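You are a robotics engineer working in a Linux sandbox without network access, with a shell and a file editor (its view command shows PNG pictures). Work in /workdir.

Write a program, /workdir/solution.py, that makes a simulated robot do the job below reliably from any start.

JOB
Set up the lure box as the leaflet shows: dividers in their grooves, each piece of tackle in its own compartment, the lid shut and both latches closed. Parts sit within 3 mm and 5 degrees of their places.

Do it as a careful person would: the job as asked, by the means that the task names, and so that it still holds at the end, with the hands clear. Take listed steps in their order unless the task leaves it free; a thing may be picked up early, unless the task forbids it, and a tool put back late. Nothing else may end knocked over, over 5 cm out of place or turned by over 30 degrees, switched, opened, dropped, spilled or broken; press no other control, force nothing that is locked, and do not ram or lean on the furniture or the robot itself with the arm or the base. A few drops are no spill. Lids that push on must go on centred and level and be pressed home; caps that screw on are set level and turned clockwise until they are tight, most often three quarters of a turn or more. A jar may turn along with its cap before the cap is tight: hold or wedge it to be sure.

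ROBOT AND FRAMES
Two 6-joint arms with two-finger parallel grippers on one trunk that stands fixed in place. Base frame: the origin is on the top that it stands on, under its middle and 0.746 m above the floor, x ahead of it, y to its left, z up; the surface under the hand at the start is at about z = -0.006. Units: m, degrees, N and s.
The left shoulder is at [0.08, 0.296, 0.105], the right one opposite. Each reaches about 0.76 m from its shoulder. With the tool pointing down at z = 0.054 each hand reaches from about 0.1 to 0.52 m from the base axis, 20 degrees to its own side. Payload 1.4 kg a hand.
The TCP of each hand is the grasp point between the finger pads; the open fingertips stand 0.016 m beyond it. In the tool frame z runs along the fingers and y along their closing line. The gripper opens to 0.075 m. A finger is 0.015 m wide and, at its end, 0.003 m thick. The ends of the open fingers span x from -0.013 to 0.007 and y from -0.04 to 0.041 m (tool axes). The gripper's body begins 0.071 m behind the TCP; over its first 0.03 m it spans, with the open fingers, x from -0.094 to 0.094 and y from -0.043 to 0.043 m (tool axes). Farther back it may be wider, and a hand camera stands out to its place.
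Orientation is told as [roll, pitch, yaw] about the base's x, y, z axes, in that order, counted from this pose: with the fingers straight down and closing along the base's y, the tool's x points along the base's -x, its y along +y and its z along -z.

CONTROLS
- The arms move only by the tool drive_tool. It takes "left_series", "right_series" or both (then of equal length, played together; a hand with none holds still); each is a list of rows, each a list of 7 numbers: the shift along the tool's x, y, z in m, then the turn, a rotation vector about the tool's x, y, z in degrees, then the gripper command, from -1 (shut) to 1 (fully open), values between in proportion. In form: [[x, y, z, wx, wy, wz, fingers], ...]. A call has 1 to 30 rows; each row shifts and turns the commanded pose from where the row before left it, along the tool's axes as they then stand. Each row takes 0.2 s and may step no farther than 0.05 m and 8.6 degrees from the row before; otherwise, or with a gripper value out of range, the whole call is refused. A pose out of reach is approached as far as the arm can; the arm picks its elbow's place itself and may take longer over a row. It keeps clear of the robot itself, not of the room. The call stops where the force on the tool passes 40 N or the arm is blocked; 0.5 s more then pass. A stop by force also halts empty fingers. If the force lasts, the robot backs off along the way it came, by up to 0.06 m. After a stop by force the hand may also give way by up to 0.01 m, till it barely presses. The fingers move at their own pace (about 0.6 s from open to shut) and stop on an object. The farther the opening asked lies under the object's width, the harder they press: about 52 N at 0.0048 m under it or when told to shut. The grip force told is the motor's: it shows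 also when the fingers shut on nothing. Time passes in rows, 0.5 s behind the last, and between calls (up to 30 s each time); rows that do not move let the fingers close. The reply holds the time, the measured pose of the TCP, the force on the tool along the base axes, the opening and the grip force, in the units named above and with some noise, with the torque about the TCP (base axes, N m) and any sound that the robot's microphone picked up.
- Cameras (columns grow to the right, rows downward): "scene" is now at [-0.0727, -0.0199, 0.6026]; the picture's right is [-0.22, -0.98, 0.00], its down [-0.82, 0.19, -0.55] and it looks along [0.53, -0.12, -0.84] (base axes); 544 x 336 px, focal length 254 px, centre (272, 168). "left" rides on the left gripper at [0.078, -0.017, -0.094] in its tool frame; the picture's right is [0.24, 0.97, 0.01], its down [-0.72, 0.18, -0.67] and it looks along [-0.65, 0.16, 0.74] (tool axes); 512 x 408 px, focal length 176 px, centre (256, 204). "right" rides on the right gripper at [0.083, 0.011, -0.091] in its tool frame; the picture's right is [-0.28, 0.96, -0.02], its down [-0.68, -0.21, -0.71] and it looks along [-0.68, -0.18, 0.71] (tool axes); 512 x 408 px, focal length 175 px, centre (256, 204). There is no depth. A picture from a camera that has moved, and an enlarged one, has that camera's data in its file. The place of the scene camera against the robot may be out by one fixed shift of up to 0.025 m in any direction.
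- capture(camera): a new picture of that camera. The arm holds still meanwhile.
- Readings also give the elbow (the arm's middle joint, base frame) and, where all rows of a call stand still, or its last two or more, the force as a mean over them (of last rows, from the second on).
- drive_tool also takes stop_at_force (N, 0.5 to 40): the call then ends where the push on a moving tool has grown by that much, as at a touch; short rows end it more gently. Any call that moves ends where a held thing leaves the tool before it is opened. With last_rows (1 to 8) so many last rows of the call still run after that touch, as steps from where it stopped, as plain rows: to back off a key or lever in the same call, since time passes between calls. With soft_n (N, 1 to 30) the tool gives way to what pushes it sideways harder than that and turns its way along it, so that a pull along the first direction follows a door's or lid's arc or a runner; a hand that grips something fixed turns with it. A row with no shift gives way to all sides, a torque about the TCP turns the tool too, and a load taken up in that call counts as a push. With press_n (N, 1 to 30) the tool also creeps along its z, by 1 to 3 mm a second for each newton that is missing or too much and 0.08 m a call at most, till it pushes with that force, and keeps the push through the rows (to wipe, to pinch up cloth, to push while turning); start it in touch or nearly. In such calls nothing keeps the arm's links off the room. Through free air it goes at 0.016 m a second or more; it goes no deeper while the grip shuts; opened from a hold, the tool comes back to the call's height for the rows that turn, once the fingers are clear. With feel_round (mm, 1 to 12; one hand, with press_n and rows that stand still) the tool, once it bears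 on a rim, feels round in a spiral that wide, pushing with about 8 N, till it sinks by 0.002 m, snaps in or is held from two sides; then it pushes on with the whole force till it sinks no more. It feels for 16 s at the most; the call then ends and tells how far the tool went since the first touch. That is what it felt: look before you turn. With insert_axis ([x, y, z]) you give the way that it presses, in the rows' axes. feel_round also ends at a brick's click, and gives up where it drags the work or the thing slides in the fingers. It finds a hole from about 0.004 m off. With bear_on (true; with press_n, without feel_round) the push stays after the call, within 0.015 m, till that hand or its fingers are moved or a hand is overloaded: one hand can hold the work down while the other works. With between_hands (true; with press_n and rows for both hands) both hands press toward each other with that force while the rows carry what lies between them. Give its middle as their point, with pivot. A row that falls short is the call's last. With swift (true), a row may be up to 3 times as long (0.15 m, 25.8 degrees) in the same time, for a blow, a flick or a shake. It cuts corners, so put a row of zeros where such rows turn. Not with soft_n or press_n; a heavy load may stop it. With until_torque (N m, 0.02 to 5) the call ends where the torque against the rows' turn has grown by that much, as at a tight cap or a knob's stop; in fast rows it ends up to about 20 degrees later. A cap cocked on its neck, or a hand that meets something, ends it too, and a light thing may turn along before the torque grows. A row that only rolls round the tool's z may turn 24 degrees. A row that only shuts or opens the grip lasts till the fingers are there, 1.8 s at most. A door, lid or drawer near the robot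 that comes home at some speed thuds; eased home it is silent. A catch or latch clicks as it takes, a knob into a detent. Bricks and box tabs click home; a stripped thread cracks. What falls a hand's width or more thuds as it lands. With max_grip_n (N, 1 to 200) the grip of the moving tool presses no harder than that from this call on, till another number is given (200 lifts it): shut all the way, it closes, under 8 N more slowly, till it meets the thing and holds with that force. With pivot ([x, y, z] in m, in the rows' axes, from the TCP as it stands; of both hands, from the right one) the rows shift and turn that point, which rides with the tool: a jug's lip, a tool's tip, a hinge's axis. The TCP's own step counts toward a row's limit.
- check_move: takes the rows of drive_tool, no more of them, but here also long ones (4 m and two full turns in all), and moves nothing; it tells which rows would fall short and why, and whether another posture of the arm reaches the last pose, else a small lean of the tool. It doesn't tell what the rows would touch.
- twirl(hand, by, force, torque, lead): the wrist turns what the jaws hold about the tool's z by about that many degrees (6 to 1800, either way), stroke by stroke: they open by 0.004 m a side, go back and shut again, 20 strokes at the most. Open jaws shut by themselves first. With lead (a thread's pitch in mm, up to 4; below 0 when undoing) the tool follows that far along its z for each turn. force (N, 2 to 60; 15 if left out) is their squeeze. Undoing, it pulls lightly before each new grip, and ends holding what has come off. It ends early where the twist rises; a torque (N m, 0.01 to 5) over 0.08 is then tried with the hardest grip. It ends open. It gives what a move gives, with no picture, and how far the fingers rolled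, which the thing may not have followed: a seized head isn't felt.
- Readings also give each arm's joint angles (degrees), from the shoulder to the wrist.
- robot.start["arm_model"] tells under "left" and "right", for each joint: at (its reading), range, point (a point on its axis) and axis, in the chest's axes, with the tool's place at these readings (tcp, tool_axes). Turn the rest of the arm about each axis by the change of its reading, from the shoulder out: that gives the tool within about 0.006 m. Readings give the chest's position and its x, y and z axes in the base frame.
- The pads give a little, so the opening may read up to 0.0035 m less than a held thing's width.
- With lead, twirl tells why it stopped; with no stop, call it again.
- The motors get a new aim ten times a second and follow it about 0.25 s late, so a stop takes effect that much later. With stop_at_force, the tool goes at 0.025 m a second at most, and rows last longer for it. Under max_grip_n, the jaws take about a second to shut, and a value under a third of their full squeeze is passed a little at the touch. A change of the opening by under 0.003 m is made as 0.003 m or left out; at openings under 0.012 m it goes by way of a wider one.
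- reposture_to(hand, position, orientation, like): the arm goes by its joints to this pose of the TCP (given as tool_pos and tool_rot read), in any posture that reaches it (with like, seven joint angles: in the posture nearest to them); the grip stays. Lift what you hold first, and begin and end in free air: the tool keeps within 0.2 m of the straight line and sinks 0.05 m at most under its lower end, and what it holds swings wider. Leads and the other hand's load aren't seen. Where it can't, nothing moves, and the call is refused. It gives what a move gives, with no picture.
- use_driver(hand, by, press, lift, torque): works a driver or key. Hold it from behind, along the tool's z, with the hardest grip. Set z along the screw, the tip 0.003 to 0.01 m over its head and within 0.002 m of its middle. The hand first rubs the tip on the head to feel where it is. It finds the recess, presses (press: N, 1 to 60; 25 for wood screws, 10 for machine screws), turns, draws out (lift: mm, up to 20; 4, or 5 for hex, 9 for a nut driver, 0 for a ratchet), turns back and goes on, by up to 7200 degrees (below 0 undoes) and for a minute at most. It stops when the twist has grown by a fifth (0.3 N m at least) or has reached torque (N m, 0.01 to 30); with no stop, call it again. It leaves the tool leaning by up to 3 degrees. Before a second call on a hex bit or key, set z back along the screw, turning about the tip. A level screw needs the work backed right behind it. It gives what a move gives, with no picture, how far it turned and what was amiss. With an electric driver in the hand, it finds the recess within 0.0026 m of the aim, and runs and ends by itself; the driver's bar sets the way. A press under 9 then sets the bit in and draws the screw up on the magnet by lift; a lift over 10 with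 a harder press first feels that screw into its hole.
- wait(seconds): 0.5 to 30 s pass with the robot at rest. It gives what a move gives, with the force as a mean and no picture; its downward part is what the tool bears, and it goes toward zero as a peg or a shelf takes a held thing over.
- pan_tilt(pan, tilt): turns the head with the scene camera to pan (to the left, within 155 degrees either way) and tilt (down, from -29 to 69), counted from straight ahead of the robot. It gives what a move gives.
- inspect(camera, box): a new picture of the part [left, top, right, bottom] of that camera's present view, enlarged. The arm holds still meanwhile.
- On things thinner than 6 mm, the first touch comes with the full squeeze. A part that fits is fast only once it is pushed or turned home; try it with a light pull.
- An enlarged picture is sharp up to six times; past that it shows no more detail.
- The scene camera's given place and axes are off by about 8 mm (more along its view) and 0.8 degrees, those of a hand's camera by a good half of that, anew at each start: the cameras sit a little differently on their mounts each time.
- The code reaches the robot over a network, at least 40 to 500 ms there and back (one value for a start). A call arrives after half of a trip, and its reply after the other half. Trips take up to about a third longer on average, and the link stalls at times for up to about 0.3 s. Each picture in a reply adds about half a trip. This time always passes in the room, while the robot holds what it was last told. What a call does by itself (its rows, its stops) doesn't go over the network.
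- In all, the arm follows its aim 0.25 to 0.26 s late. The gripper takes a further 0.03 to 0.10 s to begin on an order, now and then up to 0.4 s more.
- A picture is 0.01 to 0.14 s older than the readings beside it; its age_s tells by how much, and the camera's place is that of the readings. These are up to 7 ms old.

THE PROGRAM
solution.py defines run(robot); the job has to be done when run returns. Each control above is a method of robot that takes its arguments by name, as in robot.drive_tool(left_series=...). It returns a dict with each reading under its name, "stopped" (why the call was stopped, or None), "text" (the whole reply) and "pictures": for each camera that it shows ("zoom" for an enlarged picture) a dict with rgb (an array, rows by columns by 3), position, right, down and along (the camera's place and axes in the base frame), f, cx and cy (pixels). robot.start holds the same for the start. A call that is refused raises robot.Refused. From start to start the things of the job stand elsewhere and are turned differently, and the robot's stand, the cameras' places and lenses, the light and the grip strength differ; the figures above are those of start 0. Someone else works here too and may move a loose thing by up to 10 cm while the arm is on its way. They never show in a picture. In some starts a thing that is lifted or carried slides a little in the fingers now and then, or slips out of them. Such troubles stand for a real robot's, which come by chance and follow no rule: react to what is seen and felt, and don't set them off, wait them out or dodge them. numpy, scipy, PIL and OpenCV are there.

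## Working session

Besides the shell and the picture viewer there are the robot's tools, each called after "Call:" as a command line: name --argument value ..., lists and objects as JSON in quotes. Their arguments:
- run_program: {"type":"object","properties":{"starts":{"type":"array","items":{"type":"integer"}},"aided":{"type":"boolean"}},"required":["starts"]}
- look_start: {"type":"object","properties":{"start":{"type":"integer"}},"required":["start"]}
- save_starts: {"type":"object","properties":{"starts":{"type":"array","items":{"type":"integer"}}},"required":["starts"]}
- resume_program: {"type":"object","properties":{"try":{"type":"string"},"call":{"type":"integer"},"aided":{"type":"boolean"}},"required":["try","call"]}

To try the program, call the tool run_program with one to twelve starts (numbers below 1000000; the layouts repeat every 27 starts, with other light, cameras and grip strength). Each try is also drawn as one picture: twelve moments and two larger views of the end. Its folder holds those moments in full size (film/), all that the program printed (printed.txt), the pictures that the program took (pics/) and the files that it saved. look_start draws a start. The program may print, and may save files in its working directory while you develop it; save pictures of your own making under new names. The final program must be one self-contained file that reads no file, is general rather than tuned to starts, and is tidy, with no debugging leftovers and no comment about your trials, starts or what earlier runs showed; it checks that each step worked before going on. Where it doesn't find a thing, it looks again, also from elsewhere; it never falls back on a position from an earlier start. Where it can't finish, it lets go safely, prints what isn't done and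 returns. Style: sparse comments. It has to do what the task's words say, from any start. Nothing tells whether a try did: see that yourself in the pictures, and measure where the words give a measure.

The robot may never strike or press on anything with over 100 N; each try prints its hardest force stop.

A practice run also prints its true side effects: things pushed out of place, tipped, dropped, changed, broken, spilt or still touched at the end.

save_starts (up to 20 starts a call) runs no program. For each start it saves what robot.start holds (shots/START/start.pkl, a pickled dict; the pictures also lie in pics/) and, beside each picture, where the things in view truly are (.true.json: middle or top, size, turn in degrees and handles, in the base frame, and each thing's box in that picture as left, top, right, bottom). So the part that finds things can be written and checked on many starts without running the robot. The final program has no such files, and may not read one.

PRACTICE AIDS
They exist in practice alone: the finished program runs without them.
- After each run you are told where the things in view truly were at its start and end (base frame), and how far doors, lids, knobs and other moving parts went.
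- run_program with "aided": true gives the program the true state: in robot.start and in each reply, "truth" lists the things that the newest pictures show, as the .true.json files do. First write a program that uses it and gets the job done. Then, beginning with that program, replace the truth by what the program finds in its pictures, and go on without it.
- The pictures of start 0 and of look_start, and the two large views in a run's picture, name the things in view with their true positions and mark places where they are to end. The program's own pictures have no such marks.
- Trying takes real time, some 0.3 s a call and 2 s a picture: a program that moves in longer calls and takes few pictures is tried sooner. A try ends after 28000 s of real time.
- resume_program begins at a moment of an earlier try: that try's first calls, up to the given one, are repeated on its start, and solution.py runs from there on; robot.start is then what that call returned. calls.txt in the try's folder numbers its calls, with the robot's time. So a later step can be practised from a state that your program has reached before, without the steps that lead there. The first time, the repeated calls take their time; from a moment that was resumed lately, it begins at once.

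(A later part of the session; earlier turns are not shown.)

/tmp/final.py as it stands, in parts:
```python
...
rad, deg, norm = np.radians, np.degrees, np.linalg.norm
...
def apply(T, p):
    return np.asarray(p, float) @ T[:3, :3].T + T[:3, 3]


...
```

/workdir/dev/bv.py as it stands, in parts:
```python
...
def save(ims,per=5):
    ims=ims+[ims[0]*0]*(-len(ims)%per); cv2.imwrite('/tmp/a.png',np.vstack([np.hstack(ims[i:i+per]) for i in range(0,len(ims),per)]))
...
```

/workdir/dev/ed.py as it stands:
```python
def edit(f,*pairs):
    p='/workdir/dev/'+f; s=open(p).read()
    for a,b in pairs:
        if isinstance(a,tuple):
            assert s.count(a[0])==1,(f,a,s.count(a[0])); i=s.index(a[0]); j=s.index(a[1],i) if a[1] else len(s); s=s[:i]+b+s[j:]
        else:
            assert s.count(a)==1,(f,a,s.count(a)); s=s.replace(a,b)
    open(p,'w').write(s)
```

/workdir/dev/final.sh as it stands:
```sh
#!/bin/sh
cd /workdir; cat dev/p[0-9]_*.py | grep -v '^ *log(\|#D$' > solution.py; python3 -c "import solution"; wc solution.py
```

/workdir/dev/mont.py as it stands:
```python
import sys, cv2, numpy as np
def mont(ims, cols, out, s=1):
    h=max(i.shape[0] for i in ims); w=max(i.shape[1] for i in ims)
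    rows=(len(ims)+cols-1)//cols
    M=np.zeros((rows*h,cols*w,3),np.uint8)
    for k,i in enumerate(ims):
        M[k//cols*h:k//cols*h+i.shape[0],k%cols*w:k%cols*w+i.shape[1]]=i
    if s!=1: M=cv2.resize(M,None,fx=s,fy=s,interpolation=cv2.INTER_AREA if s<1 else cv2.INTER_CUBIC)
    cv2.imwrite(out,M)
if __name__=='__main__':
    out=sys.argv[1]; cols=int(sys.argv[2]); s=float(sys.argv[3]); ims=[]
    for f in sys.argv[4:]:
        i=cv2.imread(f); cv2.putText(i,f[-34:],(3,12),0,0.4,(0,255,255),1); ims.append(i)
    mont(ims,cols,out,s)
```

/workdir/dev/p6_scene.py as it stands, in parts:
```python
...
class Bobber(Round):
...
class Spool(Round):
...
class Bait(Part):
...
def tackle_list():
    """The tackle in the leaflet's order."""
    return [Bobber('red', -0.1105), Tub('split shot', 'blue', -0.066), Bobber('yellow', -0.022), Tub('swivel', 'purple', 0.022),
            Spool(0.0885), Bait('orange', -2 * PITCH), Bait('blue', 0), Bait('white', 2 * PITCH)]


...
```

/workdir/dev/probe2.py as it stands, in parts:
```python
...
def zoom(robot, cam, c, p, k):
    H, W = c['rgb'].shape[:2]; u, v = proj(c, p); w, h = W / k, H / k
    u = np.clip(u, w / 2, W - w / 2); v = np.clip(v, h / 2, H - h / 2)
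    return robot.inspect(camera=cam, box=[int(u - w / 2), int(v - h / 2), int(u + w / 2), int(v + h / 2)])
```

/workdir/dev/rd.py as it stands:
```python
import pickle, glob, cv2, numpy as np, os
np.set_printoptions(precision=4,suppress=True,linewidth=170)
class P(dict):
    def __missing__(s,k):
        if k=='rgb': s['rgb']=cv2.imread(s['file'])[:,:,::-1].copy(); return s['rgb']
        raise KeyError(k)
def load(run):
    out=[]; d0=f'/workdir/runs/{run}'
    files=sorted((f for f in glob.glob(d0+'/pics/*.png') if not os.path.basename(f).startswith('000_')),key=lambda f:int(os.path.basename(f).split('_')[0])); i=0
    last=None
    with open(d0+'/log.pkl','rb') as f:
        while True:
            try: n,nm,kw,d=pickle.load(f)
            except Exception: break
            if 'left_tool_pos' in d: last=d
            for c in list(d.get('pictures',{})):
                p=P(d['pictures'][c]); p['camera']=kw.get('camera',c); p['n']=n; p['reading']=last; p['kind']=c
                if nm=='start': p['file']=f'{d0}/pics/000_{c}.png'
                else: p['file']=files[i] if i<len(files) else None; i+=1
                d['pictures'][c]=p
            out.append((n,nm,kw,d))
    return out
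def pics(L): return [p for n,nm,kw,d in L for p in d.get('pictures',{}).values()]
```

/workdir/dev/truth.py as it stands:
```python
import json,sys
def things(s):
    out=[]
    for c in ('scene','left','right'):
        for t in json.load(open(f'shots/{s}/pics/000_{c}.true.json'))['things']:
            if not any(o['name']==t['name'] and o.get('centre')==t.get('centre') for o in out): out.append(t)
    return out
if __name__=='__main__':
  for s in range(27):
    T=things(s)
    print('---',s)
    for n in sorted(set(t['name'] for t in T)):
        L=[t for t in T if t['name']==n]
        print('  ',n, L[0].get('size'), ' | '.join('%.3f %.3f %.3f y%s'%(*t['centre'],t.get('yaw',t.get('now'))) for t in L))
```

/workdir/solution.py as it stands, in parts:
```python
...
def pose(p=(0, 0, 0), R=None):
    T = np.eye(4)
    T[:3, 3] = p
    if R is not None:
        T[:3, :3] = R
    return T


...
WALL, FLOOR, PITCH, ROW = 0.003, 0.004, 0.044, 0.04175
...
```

```bash
cd /workdir && cat runs/072_start556/printed.txt | head -5; grep -l "truly" -r runs/072_start556 --include=*.txt --include=*.json | head; ls dev | tr '\n' ' '
```

```text
END 1331 206 402
armcal2.pkl b1.py b10.py b11.py b12.py b13.py b2.py b3.py b4.py b5.py b6.py b7.py b8.py b9.py ba.py bb.py bd.py bg.py bob bt.py bv.py bx.py c1.pkl c1.py c2.py c3.py c4.pkl c4.py c4b.py c5.pkl c5.py c6.py c7.py c8.py c9.py cs.py cx.pkl d1.py d2.py d3.py d3l.py d4.py d5.py dbg.py e1.py e2.py e3.py e4.py e5.py e6.py ed.py f1.py f2.py fake.py fin.sh final.sh final_071.py fr.py fr2.py fr3.py fr4.py fr5.py fr6.py g1.py g2.py g3.py g4.py g5.py g6.py g7.py g8.py g9.py h1.py h2.py h3.py h4.py h5.py j1.py j2.py j3.py k1.py k10.py k11.py k12.py k13.py k14.py k15.py k16.py k17.py k18.py k19.py k2.py k20.py k21.py k22.py k23.py k24.py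 k25.py k26.py k27.py k28.py k29.py k3.py k30.py k31.py k32.py k33.py k34.py k35.py k36.py k37.py k38.py k39.py k4.py k40.py k41.py k42.py k43.py k44.py k45.py k46.py k47.py k48.py k5.py k50.py k51.py k52.py k6.py k7.py k8.py k9.py layouts.pkl layouts.py lib.py logwrap.py m1.py m2.py m3.py m4.py m5.py m6.py m7.py m8.py meas.py mk.sh mksim.py mont.py old_p2.py old_p2b.py old_p7.py p0_core.py p1_body.py p2_see.py p3_lines.py p4_rig.py p5_find.py p5_match.py p6_scene.py p7_plan.py p8_job.py p9_run.py probe2.py r10.py r11.py r12.py r13.py r14.py r15.py r16.py r2.py r3.py r4.py r5.py r6.py r7.py r8.py r9.py rack rd.py rk.py roll.sh rp.py s1.py s2.py s3.py s4.py scenecal.pkl sh.sh sim.py sims snap.py st.py t.py t1.py t2.py t3.py tip.sh top.py truth.py tvp.py unused.py v.py w.py zs.py 
```

```bash
cd /workdir && cat > dev/ends.txt <<'EOF'
543 -38 313 -216 220 -193 255 -220 325 -274 290 -247 306 -154 376 -208 203 -180 238 -206 272 -234 307 -260 360 -302 271 -128 340 -182 410 -238
544 -28 395 43 416 -11 455 62 299 50 377 9 377 104 338 29 278 60 318 39 358 19 395 -1 456 -32 338 122 415 81 493 39
545 101 245 108 301 29 292 72 283 116 210 56 274 159 193 142 303 6 296 51 288 94 278 136 266 204 221 15 204 102 185 188
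546 -55 349 -107 360 -45 343 -165 266 -57 411 -117 317 -129 292 -93 253 -39 278 -76 304 -112 329 -147 369 -200 335 -10 385 -82 435 -154
547 -42 347 -60 321 -89 288 -60 256 -30 354 -118 344 3 409 -56 239 -15 271 -46 304 -76 338 -103 388 -148 311 30 376 -27 442 -87
548 50 340 -78 341 -137 313 -171 369 -103 398 -69 277 -83 334 -15 297 -188 326 -154 355 -120 384 -87 427 -36 250 -117 307 -49 365 17
549 -50 307 -71 221 -28 250 -61 278 -95 306 -129 314 -7 370 -75 207 -11 237 -44 263 -77 291 -111 336 -162 286 24 340 -44 397 -111
552 -15 278 18 225 -9 183 3 268 -19 310 -31 247 73 332 50 161 8 205 -2 248 -13 290 -25 355 -43 204 81 289 59 374 37
550 -45 340 -51 282 -47 313 -78 344 -109 251 -15 341 12 403 -51 235 0 266 -31 297 -64 329 -95 375 -142 310 42 371 -22 433 -84
553 -93 333 -289 297 -243 299 -199 292 -331 380 -247 294 -287 375 -335 299 -176 298 -221 295 -264 292 -307 291 -375 381 -205 376 -291 371 -379
554 -49 366 -130 366 -188 371 -67 279 -89 308 -122 337 -155 429 -133 264 -72 294 -106 323 -138 352 -171 395 -221 342 -35 399 -102 456 -168
555 -38 328 -113 236 -89 270 -116 305 -143 321 -50 340 -170 391 -103 218 -76 253 -103 288 -130 322 -156 375 -197 287 -25 356 -78 425 -133
556 -63 315 -122 375 -141 240 -61 260 -100 280 -139 334 -62 300 -178 230 -40 249 -81 268 -120 289 -158 322 -217 312 -25 352 -101 392 -181
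557 -36 430 -149 336 -129 372 -155 408 -180 444 -206 421 -87 492 -138 318 -117 353 -141 390 -168 425 -193 480 -232 384 -63 456 -114 527 -165
558 -31 323 -120 228 -107 265 -130 304 -153 309 -59 341 -175 384 -104 208 -98 247 -120 285 -142 322 -164 379 -198 270 -39 347 -84 421 -128
559 -40 403 -97 310 -70 344 -97 412 -155 378 -127 398 -34 465 -91 293 -56 328 -84 362 -112 395 -139 447 -183 364 -6 431 -64 498 -120
560 -31 413 -152 355 -162 393 -185 318 -139 431 -208 399 -90 474 -136 299 -128 338 -149 375 -173 412 -196 469 -230 362 -69 436 -115 512 -160
561 -53 295 -147 238 -135 290 -205 211 -99 264 -170 357 -155 305 -84 197 -81 224 -117 251 -151 277 -187 316 -240 277 -50 329 -122 382 -192
EOF
cat > dev/meas.py <<'EOF'
"""True end poses (start, box yaw, box xy, 6 dividers, 8 tackle; mm) against the middles of grooves and compartments."""
import sys,numpy as np
from scipy.optimize import least_squares
G=np.array([(k*44,-41.75) for k in (-2,-1,0,1)]+[(k*44,41.75) for k in (-1,1)])
C=np.array([(-110.75,-41.75),(-66,-41.75),(-22,-41.75),(22,-41.75),(88.75,-41.75),(-88.75,41.75),(0,41.75),(88.75,41.75)])
E=[]
for line in open(sys.argv[1]):
    v=np.array(line.split(),float); P=v[2:].reshape(-1,2)
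    def loc(x):
        a=np.radians(x[2]); return (P-x[:2])@np.array([[np.cos(a),-np.sin(a)],[np.sin(a),np.cos(a)]])
    x0=np.r_[P[0],v[1]]; g=G[np.linalg.norm(loc(x0)[1:7,None]-G,axis=2).argmin(1)]
    assert len({tuple(p) for p in g})==6
    L=loc(least_squares(lambda x:(loc(x)[:7]-np.vstack([[0,-3.5],g])).ravel(),x0).x)
    e=L[7:]-C; E.append(e)
    print('%d div %.1f |'%(v[0],np.linalg.norm(L[1:7]-g,axis=1).max()),' '.join('%4.1f,%4.1f'%tuple(p) for p in e),'| max %.1f'%np.nanmax(np.linalg.norm(e,axis=1)))
print('mean         ',' '.join('%4.1f,%4.1f'%tuple(p) for p in np.nanmean(E,0)))
print('sd           ',' '.join('%4.1f,%4.1f'%tuple(p) for p in np.nanstd(E,0)))
EOF
python3 dev/meas.py dev/ends.txt; python3 -c "
import json,glob
f=sorted(glob.glob('shots/3/pics/*scene*.true.json'))[0]
d=json.load(open(f))
for t in d['things']:
    if t['name']!='divider': print({k:v for k,v in t.items() if k!='box'})
print([k for k in d])"
```

```text
543 div 0.4 |  1.1,-0.2 -0.1, 0.7 -0.0,-0.7 -0.4, 0.1  0.4,-0.8  1.1,-0.9  0.0,-1.5  0.9,-3.1 | max 3.2
544 div 0.6 | -0.6,-1.0 -0.2,-1.0  0.5,-0.1 -1.4,-0.5  0.2, 0.4  1.6,-1.7  0.1,-2.2 -0.1,-3.0 | max 3.0
545 div 0.5 | -0.6, 2.4  0.1, 0.2 -0.2,-0.5 -1.0, 0.9  1.3,-0.9  2.6,-2.6  2.5,-3.3  1.8,-1.9 | max 4.1
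546 div 0.5 |  0.1,-0.5 -0.0,-1.5  0.4,-1.0 -0.6,-0.8 -1.0, 1.2  1.8,-0.3  0.7,-1.1 -0.4,-1.8 | max 1.9
547 div 0.6 |  0.3, 0.3  0.1,-1.5  0.7,-1.9  0.0, 0.7  0.6, 0.4  2.0,-1.7 -0.3,-0.8  0.2,-1.6 | max 2.6
548 div 0.7 | -1.0, 0.8 -1.0, 0.4 -0.3, 0.1 -0.4,-1.0 -0.5,-1.1  1.2,-1.1  1.2,-1.0  0.3,-3.1 | max 3.1
549 div 0.8 |  0.8,-0.3  0.6, 1.5 -1.4, 0.2 -1.4,-0.2 -0.1, 1.5  2.7,-0.8  0.8,-3.1  0.0,-2.5 | max 3.2
552 div 1.0 |  0.4,-1.0  0.7, 0.7  1.1, 1.1  0.8, 0.3  1.5,-0.4  1.2,-2.9  0.2,-2.3 -0.7,-1.7 | max 3.1
550 div 0.4 |  0.6,-0.6 -0.3,-0.3  0.9,-1.4  1.5,-0.5  0.5,-0.8  1.4,-1.2  1.1,-2.8 -0.0,-2.2 | max 3.0
553 div 0.5 | -0.2,-1.2  0.0, 0.2 -0.9,-0.5 -1.8,-1.3 -0.6, 1.3  2.4,-1.3 -0.2,-1.7 -0.8,-2.1 | max 2.7
554 div 0.2 |  0.1,-0.2  0.7,-0.1 -0.1, 0.7 -0.2, 0.7 -1.0, 0.1  1.7,-0.7  0.9,-2.0 -0.6,-2.6 | max 2.7
555 div 0.7 |  0.9,-0.1  0.4,-0.1  0.6,-0.2 -0.6,-0.1 -0.3,-0.2  2.5,-1.1  0.8,-1.0  0.2,-2.5 | max 2.7
556 div 0.7 | -0.5, 0.5 -0.1,-1.3 -0.7,-2.1 -1.3,-0.7 -0.5, 1.9  1.5,-3.2 -1.4,-2.1 -0.7,-2.9 | max 3.5
557 div 0.4 |  0.8,-0.8 -1.5, 0.1  0.3,-0.4 -0.7,-0.4 -0.0,-0.1  1.1,-2.0  0.6,-1.6 -0.7,-1.8 | max 2.2
558 div 0.7 |  0.9,-2.4  0.9,-1.1  0.8,-0.3 -0.2, 0.0 -0.6, 0.4  1.4,-3.3  1.9,-2.1 -0.8,-1.5 | max 3.6
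559 div 1.1 |  0.5,-0.8  0.5, 0.3  0.6, 0.8 -0.8, 1.4  0.6, 1.1  0.6,-0.3  0.5,-1.6 -0.9,-1.3 | max 1.6
560 div 0.5 |  0.9,-0.3  0.4, 1.9  0.4, 0.6  0.0, 0.2 -0.4, 0.7  2.1,-0.7  0.5,-1.6  0.0,-0.6 | max 2.2
561 div 0.7 | -0.5,-0.6 -0.2,-0.5 -0.8, 0.8 -0.4, 0.1 -1.4,-0.3  0.5,-1.5  0.6,-2.9 -0.4,-2.2 | max 2.9
mean           0.2,-0.3  0.1,-0.1  0.1,-0.3 -0.5,-0.1 -0.1, 0.2  1.6,-1.5  0.6,-1.9 -0.2,-2.1
sd             0.6, 0.9  0.6, 0.9  0.7, 0.9  0.8, 0.7  0.7, 0.9  0.6, 0.9  0.8, 0.7  0.7, 0.7
{'name': 'lure box', 'centre': [0.283, -0.231, 0.016], 'size': [0.27, 0.177, 0.045], 'yaw': -51.0, 'tilt': 0, 'foot_top_z': [-0.007, 0.038]}
{'name': 'round bobber', 'centre': [0.392, -0.639, 0.01], 'size': [0.031, 0.031, 0.034], 'yaw': -142.0, 'tilt': 0, 'foot_top_z': [-0.007, 0.027]}
{'name': 'split shot tub', 'centre': [0.552, -0.3, 0.007], 'size': [0.032, 0.032, 0.028], 'yaw': -69.0, 'tilt': 0, 'foot_top_z': [-0.007, 0.021]}
{'name': 'round bobber', 'centre': [0.341, -0.504, 0.01], 'size': [0.031, 0.031, 0.034], 'yaw': 103.0, 'tilt': 0, 'foot_top_z': [-0.007, 0.027]}
{'name': 'swivel tub', 'centre': [0.536, -0.37, 0.007], 'size': [0.032, 0.032, 0.028], 'yaw': -95.0, 'tilt': 0, 'foot_top_z': [-0.007, 0.021]}
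{'name': 'leader spool', 'centre': [0.205, -0.414, 0.002], 'size': [0.056, 0.056, 0.018], 'yaw': -63.0, 'tilt': 0, 'foot_top_z': [-0.007, 0.011]}
{'name': 'small crankbait', 'centre': [0.207, 0.116, 0.002], 'size': [0.069, 0.024, 0.018], 'yaw': 14.0, 'tilt': 0, 'foot_top_z': [-0.007, 0.011]}
{'name': 'small crankbait', 'centre': [-0.014, -0.222, 0.002], 'size': [0.069, 0.024, 0.018], 'yaw': 146.0, 'tilt': 0, 'foot_top_z': [-0.007, 0.011]}
{'name': 'small crankbait', 'centre': [0.097, -0.08, 0.002], 'size': [0.069, 0.024, 0.018], 'yaw': -163.0, 'tilt': 0, 'foot_top_z': [-0.007, 0.011]}
{'name': 'right lure box latch', 'centre': [0.25, -0.354, 0.021], 'handles': [[0.241, -0.361, 0.021]], 'moves': 'turns', 'axis': [0.62, -0.78, 0.0], 'pivot': [0.263, -0.343, 0.015], 'now': 70.0, 'shut_open': [0.0, 70.0]}
['time_s', 'things']
```

```bash
cd /workdir && for d in runs/00[0-9]_*; do echo $d $(ls $d/pics 2>/dev/null | grep -c zoom.png); done; grep -l -i "leaflet" dev/*.py | tr '\n' ' '; grep -n "LEAFLET" dev/p5_find.py; grep -n "0.0005\|0.0022" dev/old_p*.py dev/r[0-9].py | head; for r in 015 020 025 030 035 040 045; do grep -h "crankbait', pose" runs/${r}_*/solution.py | head -1; done
```

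```text
runs/002_start1 0
runs/004_start0 12
runs/005_start11 6
runs/005_start18 6
runs/005_start21 6
runs/005_start24 6
runs/005_start25 6
runs/005_start3 6
runs/005_start4 6
runs/005_start7 6
runs/006_start0 1
runs/007_start0 26
runs/008_start0 23
dev/final_071.py dev/h1.py dev/old_p7.py dev/p0_core.py dev/p5_find.py dev/p6_scene.py dev/r4.py 149:LEAFLET = pose(R=rx(-31.3))
150:LEAFLET_SIZE = (0.218, 0.302)
151:LEAFLET_PANELS = np.array([[-106, 51, 50, 29, 100], [103, 49, 52, 33, 100], [-160, 207, 22, 14, 100], [48, 210, 50, 24, 55],
159:    x, z, wide, high, dark = LEAFLET_PANELS.T
160:    shade = ((abs(P[:, :1] - x) < wide) & (abs(P[:, 2:] - z) < high)) @ dark + 0.04 * (abs(P[:, ::2]) > LEAFLET_SIZE).any(1)
161:    light = read('light', apply(LEAFLET, P), np.nan)
        self.name, self.place, self.score = colour + ' crankbait', pose([x + 0.0022, ROW + 0.0005, FLOOR]), bait_score(colour)
        self.name, self.place, self.score = colour + ' crankbait', pose([x + 0.0022, ROW + 0.0005, FLOOR]), bait_score(colour)
        self.name, self.place, self.score = colour + ' crankbait', pose([x + 0.0022, ROW + 0.0005, FLOOR]), bait_score(colour)
        self.name, self.place, self.score = colour + ' crankbait', pose([x + 0.0022, ROW + 0.0005, FLOOR]), bait_score(colour)
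```

```bash
cd /workdir && python3 -c "
from PIL import Image,ImageDraw
import glob
fs=sorted(glob.glob('runs/004_start0/pics/*zoom.png'))+sorted(glob.glob('runs/005_start3/pics/*zoom.png'))+sorted(glob.glob('runs/005_start18/pics/*zoom.png'))
W=Image.new('RGB',(6*250,4*160))
for k,f in enumerate(fs):
    i=Image.open(f).convert('RGB').resize((250,160)); ImageDraw.Draw(i).text((2,2),f[5:].replace('/pics/',' '),fill=(255,0,255)); W.paste(i,(k%6*250,k//6*160))
W.save('/tmp/a.png')"
```

```text
(no output)
```

View /tmp/a.png

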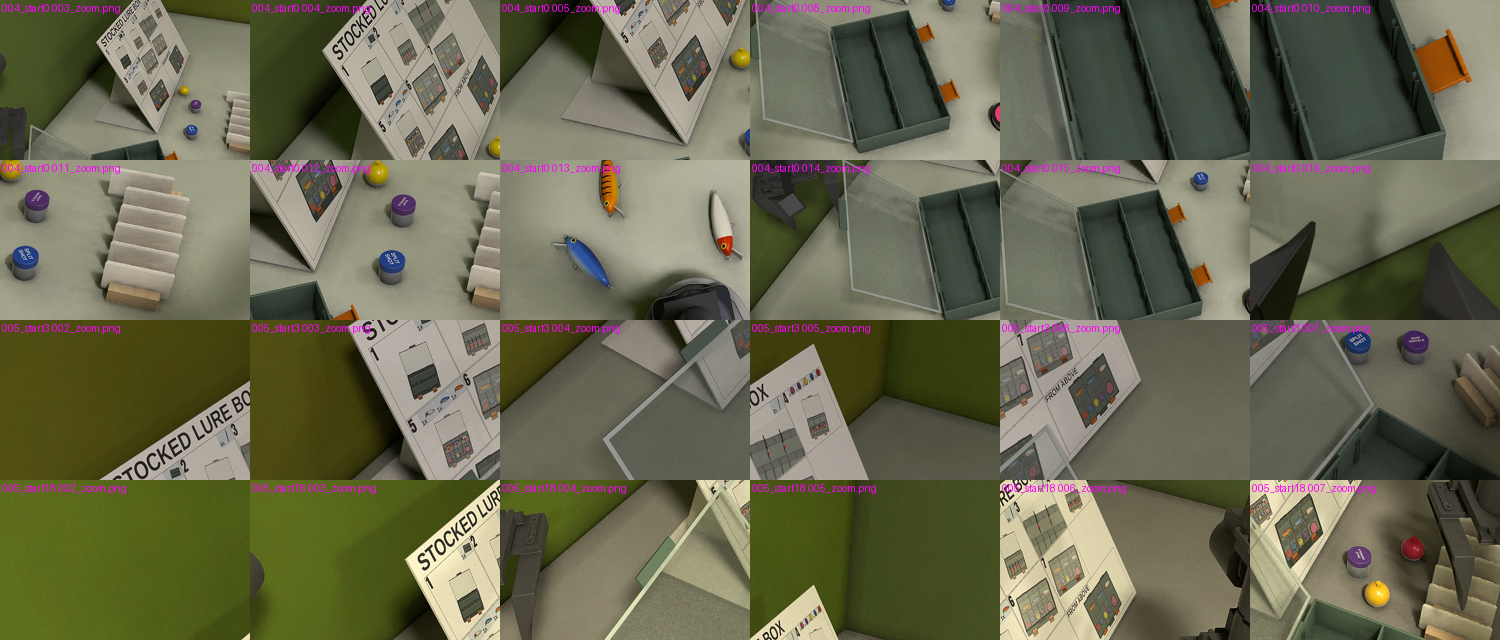

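```bash
cd /workdir && cat dev/r4.py | head -60; python3 -c "
from PIL import Image,ImageDraw
import glob
fs=sorted(glob.glob('runs/007_start0/pics/*zoom.png'))+sorted(glob.glob('runs/008_start0/pics/*zoom.png'))
W=Image.new('RGB',(10*150,5*120))
for k,f in enumerate(fs):
    i=Image.open(f).convert('RGB').resize((150,120)); ImageDraw.Draw(i).text((2,2),f[5:8]+' '+f[-12:-9],fill=(255,0,255)); W.paste(i,(k%10*150,k//10*120))
W.save('/tmp/a.png')"
```

```text
def run(robot):
    np.set_printoptions(suppress=True, linewidth=200)
    import builtins; pr=builtins.print; globals()['print']=lambda *a: None
    robot = Logged(robot); R = A0(robot, 'right'); L = A0(robot, 'left')
    TR=robot.start['truth']
    t=[t for t in TR if t['name']=='lure box'][0]
    B = pose([*t['centre'][:2],t['foot_top_z'][0]], rz(t['yaw']))
    sv=View(robot.start['pictures']['scene'],camera_pose(robot.start['pictures']['scene']))
    panel=sv.on_level([285,39],0.045); a=sv.on_level([267,104],-0.006); b=sv.on_level([296,37],-0.006)
    LF=pose(a,rz(deg(np.arctan2(*(b-a)[1::-1]))))
    obs=[block(B,[-2,-2,-1],[2,2,0.04]), block(B@pose([0,0.089,0.045],rx(-130)),[-.135,-.195,0],[.135,0,0.005]), block(pose(),[-.05,-.05,0],[.05,.05,.7]),
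         block(LF@pose(R=rx(-15)),[0,0,0],[.45,.1,.32])]
    def cap(n): return robot.capture(camera=n)['pictures'][n]
    L.go(fk('left',[0,-20,100,70,0,0]))
    q=np.array([ik('right',R.cmd)[0],-20,100,60,0,0.]); R.go(fk('right',q))
    rng=np.random.default_rng(1); st={'q':q}; R.g=-1
    def free(a,b): return all(clearance(np.vstack(body_parts('right',a+(b-a)*s,0.02)[:-1]),obs)>0.015 for s in np.linspace(0,1,15))
    def look(aim,dirn,dist,tag):
        best=None
        for it in range(4000):
            d=unit(unit(dirn)+rng.normal(0,0.12,3)); cam=aim+d*dist*rng.uniform(1,1.3)
            u=unit([rng.uniform(-.5,.1),rng.uniform(-.4,.2),0.9]); v=-d
            Rm=rot(v*rng.uniform(-3.2,3.2))@rot(unit(np.cross(u,v))*np.arccos(u@v))
            T=pose(cam-Rm@[0.082,0.016,-0.093],Rm); q1=ik('right',T)
            if q1 is None or (q1<Q_LOW+4).any() or (q1>Q_HIGH-4).any() or q1[2]<30: continue
            c=norm(cam-aim-unit(dirn)*dist)
            if (best is None or c<best[0]) and free(q1,np.array([q1[0],-20,100,60,0,0])): best=c,q1,T
        if best is None: pr('none',tag); return
        _,q1,T=best
        if not free(st['q'],q1):
            R.go(fk('right',[st['q'][0],-20,100,60,0,0]),step=0.045,turn=8.5); R.go(fk('right',[q1[0],-20,100,60,0,0]),step=0.045,turn=8.5)
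        R.go(T,step=0.045,turn=8.5,hold=5); st['q']=q1; c=cap('right'); robot.note('look',tag=tag,aim=aim); pr(tag,robot.n,end='; '); return c
    def mosaic(c,P,k):
        uv=np.array([proj(c,p) for p in P]); lo=np.maximum(uv.min(0)-12,0); hi=np.minimum(uv.max(0)+12,[512,408]); w=np.array([512,408])/k
        n=np.ceil((hi-lo)/w/0.95).astype(int)
        for u in (np.linspace(lo[0],hi[0]-w[0],n[0]) if n[0]>1 else [(lo[0]+hi[0]-w[0])/2]):
            for v in (np.linspace(lo[1],hi[1]-w[1],n[1]) if n[1]>1 else [(lo[1]+hi[1]-w[1])/2]):
                u=int(np.clip(u,0,512-w[0])); v=int(np.clip(v,0,408-w[1])); robot.inspect(camera='right',box=[u,v,u+int(w[0]),v+int(w[1])])
    c=look(panel,LF[:3,:3]@[-0.2,-0.8,0.6],0.17,'panel')
    if c: mosaic(c,panel+0.05*STAR,4)
    c=look(apply(LF,[.2,.05,.14]),LF[:3,:3]@[-0.3,-0.8,0.4],0.3,'leaflet')
    for d in ([0,0,1],[0,-.7,1],[-.3,-1,.6],[-.8,0,1],[-.5,.35,1],[.4,-.6,1]):
        c=look(apply(B,[0,0,0.03]),B[:3,:3]@d,0.2,'box')
        if c: mosaic(c,corners(block(B,[-.135,-.12,0],[.135,.09,.045])),4)
    for t in TR:
        p=np.array(t['centre'])
        if t['name'] in('leader spool','small crankbait','split shot tub') or (t['name']=='round bobber' and p[0]<0.4):
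            home=unit([.06-p[0],-.3-p[1],0])
            for d in (UP,UP+home*1.1,UP*0.8+rz(70)@home):
                c=look(p,d,0.16,t['name'])
                if c: zoom(robot,'right',c,p,4)
    p=np.array([.507,-.358,.02])
    for d in (UP,[-.5,-.87,.8],[-.87,.5,.8]):
        c=look(p,d,0.16,'rack')
        if c: mosaic(c,p+0.09*STAR*[1,1,.2],4)
```

View /tmp/a.png

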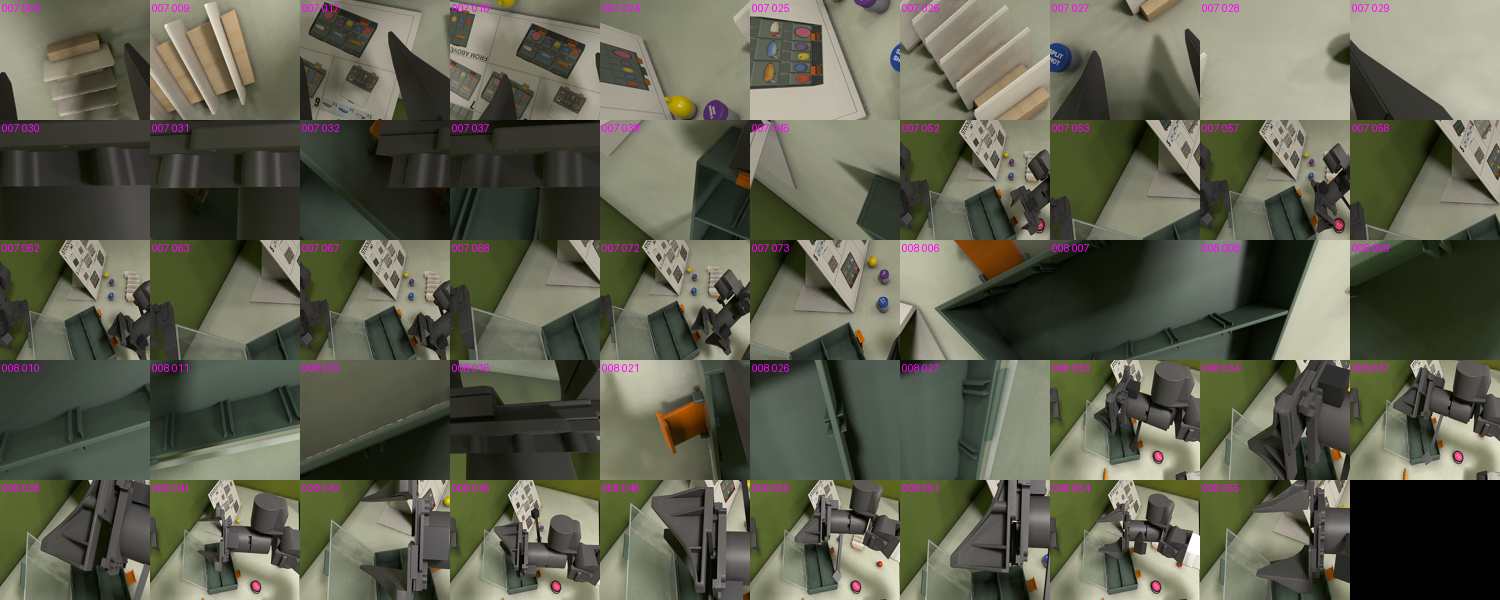

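```bash
cd /workdir && grep -l "'panel'" runs/0[01]*/solution.py; R=$(dirname $(grep -l "'panel'" runs/0[01]*/solution.py | tail -1)); cat $R/printed.txt | cut -c1-200; python3 -c "
from PIL import Image,ImageDraw
import glob
fs=sorted(glob.glob('$R/pics/*zoom.png'))[:6]
W=Image.new('RGB',(3*512,2*408))
for k,f in enumerate(fs):
    i=Image.open(f).convert('RGB').resize((512,408)); ImageDraw.Draw(i).text((2,2),f[5:8]+' '+f[-12:-9],fill=(255,0,255)); W.paste(i,(k%3*512,k//3*408))
W.save('/tmp/a.png')"
```

```text
runs/012_start0/solution.py
panel 4; leaflet 10; box 12; box 23; box 40; box 52; box 63; box 78; round bobber 92; round bobber 95; round bobber 98; split shot tub 101; split shot tub 104; split shot tub 107; leader spool 110; le
```

View /tmp/a.png

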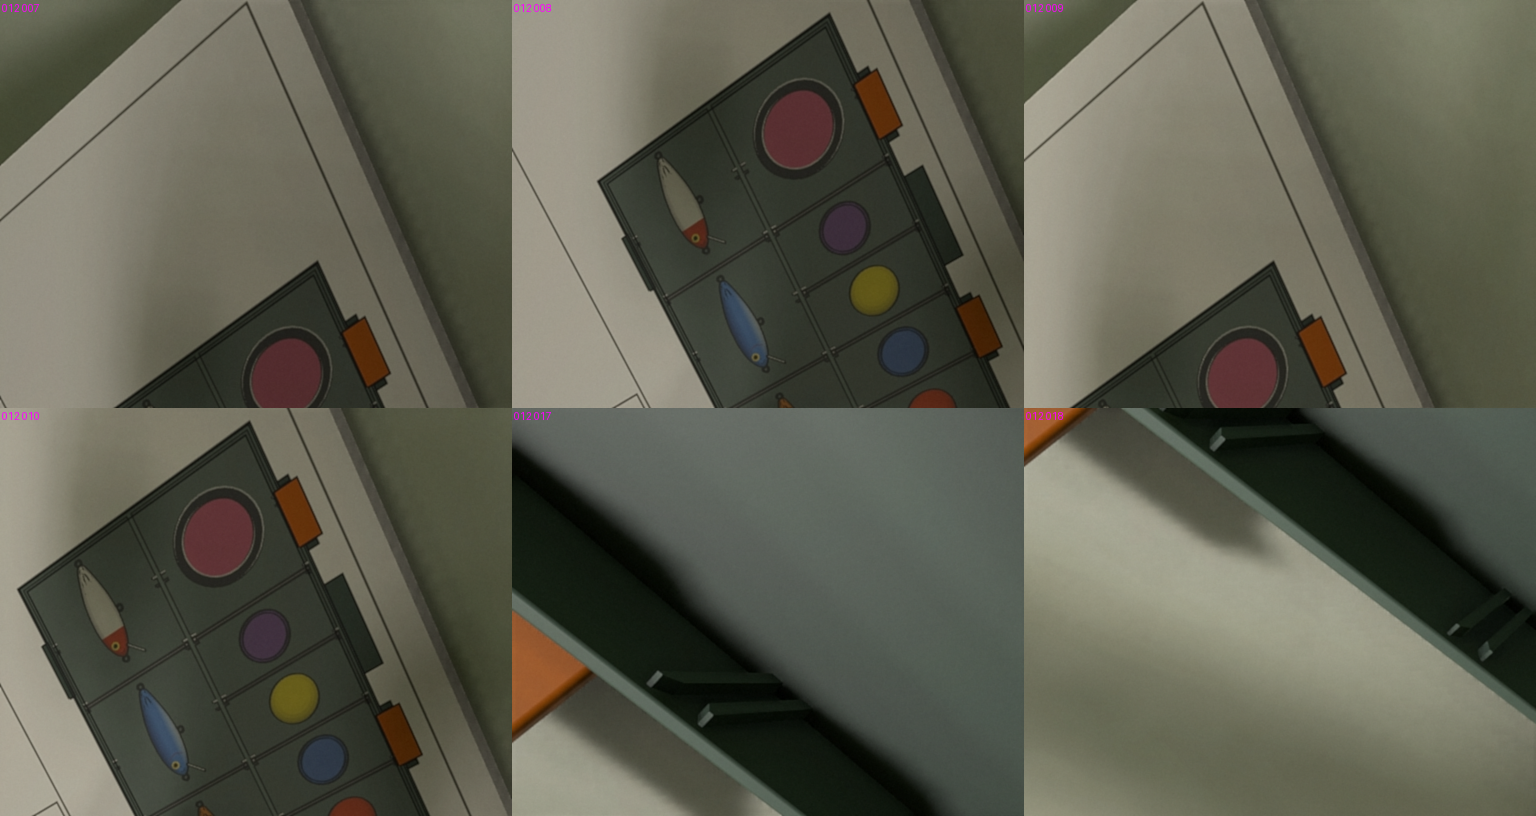

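```bash
cd /workdir && cat > dev/lf.py <<'EOF'
from lib import *
im=cv2.imread('/workdir/runs/012_start0/pics/008_zoom.png')
px=np.array([(317,15),(87,181),(228,171),(258,232),(288,293),(317,353),(333,228),(362.5,290),(391,351),(287,128.5)],float)
mm=np.array([(135,-85),(135,85),(88,0),(44,0),(0,0),(-44,0),(22,-41.75),(-22,-41.75),(-66,-41.75),(88.75,-41.75)])
H,_=cv2.findHomography(mm,px,0); print((cv2.perspectiveTransform(mm[None],H)[0]-px).round(1).tolist())
s=7; x0,x1,y0,y1=-60,145,-92,92
A=np.array([[1/s,0,x0],[0,-1/s,y1],[0,0,1]])
o=cv2.warpPerspective(im,H@A,((x1-x0)*s,(y1-y0)*s),flags=cv2.WARP_INVERSE_MAP|cv2.INTER_CUBIC)
o=(255*np.clip(o/130,0,1)**0.8).astype('u1')
f=lambda x,y:(int(round((x-x0)*s)),int(round((y1-y)*s)))
for y in (-85,0,85,41.75,-41.75):
    for x in range(x0,x1,3): cv2.circle(o,f(x,y),1,(0,255,255),-1)
for x in (-44,0,44,88,135):
    for y in range(y0,y1,3): cv2.circle(o,f(x,y),1,(0,255,255),-1)
for t in tackle_list()[6:]:
    for sh in t.shapes:
        P=apply(t.place,sh.points)[:,:2]*1000; P=P[ConvexHull(P).vertices]
        cv2.polylines(o,[np.array([f(*p) for p in P])],True,(0,255,0),1)
cv2.imwrite('/tmp/a.png',o)
EOF
cd dev && python3 lf.py
```

```text
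[[0.6, -0.3], [0.0, -0.3], [0.1, -0.6], [0.3, 0.5], [0.0, 0.4], [0.2, 0.2], [-0.6, -0.9], [-0.3, -0.4], [0.4, -0.0], [-0.8, 1.4]]
```

View /tmp/a.png

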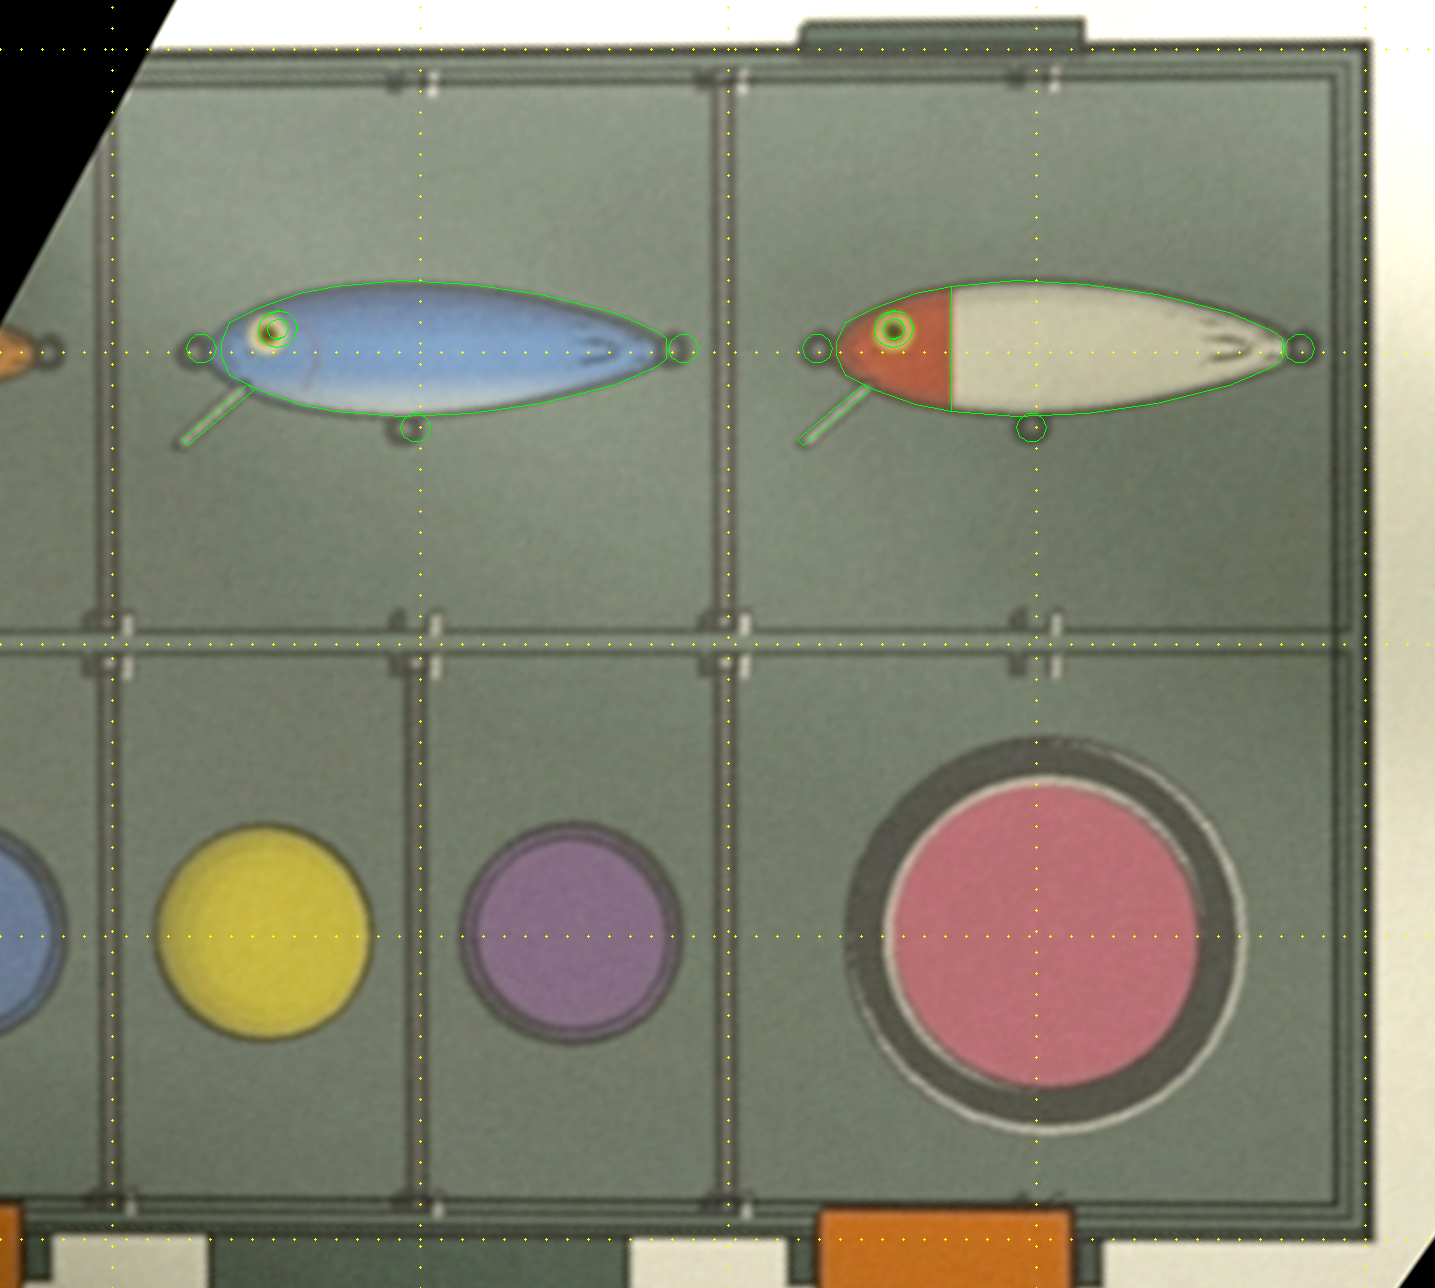

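```bash
cd /workdir && python3 - <<'EOF'
import sys; sys.path.insert(0,'dev')
from ed import edit
edit('p6_scene.py',
("pose([x + 0.0022, ROW + 0.0005, FLOOR])","pose([x + 0.0015, ROW, FLOOR])"),
("Bobber('red', -0.1105)","Bobber('red', -0.11075)"),
("Spool(0.0885), Bait('orange', -2 * PITCH), Bait('blue', 0), Bait('white', 2 * PITCH)]","Spool(0.08875), Bait('orange', -0.08875), Bait('blue', 0), Bait('white', 0.08875)]"))
edit('meas.py',("(-88.75,41.75),(0,41.75),(88.75,41.75)","(-88.75,39.65),(0,39.65),(88.75,39.65)"))
EOF
python3 dev/meas.py dev/ends.txt | awk '{print $1,$NF}' | tr '\n' ';'; echo
sh dev/final.sh && python3 dev/unused.py && cp solution.py dev/final_073.py
```

```text
543 1.6;544 1.7;545 2.7;546 2.5;547 2.1;548 1.6;549 3.0;552 1.6;550 1.7;553 2.6;554 2.2;555 2.7;556 2.2;557 1.5;558 2.5;559 1.9;560 2.5;561 1.4;mean -0.2,-0.0;sd 0.7;
  2855  18437 144386 solution.py
unused local shut_box_bands faced 526
unused def run 2836
undefined set()
longest [144, 145, 147, 148, 153]
```

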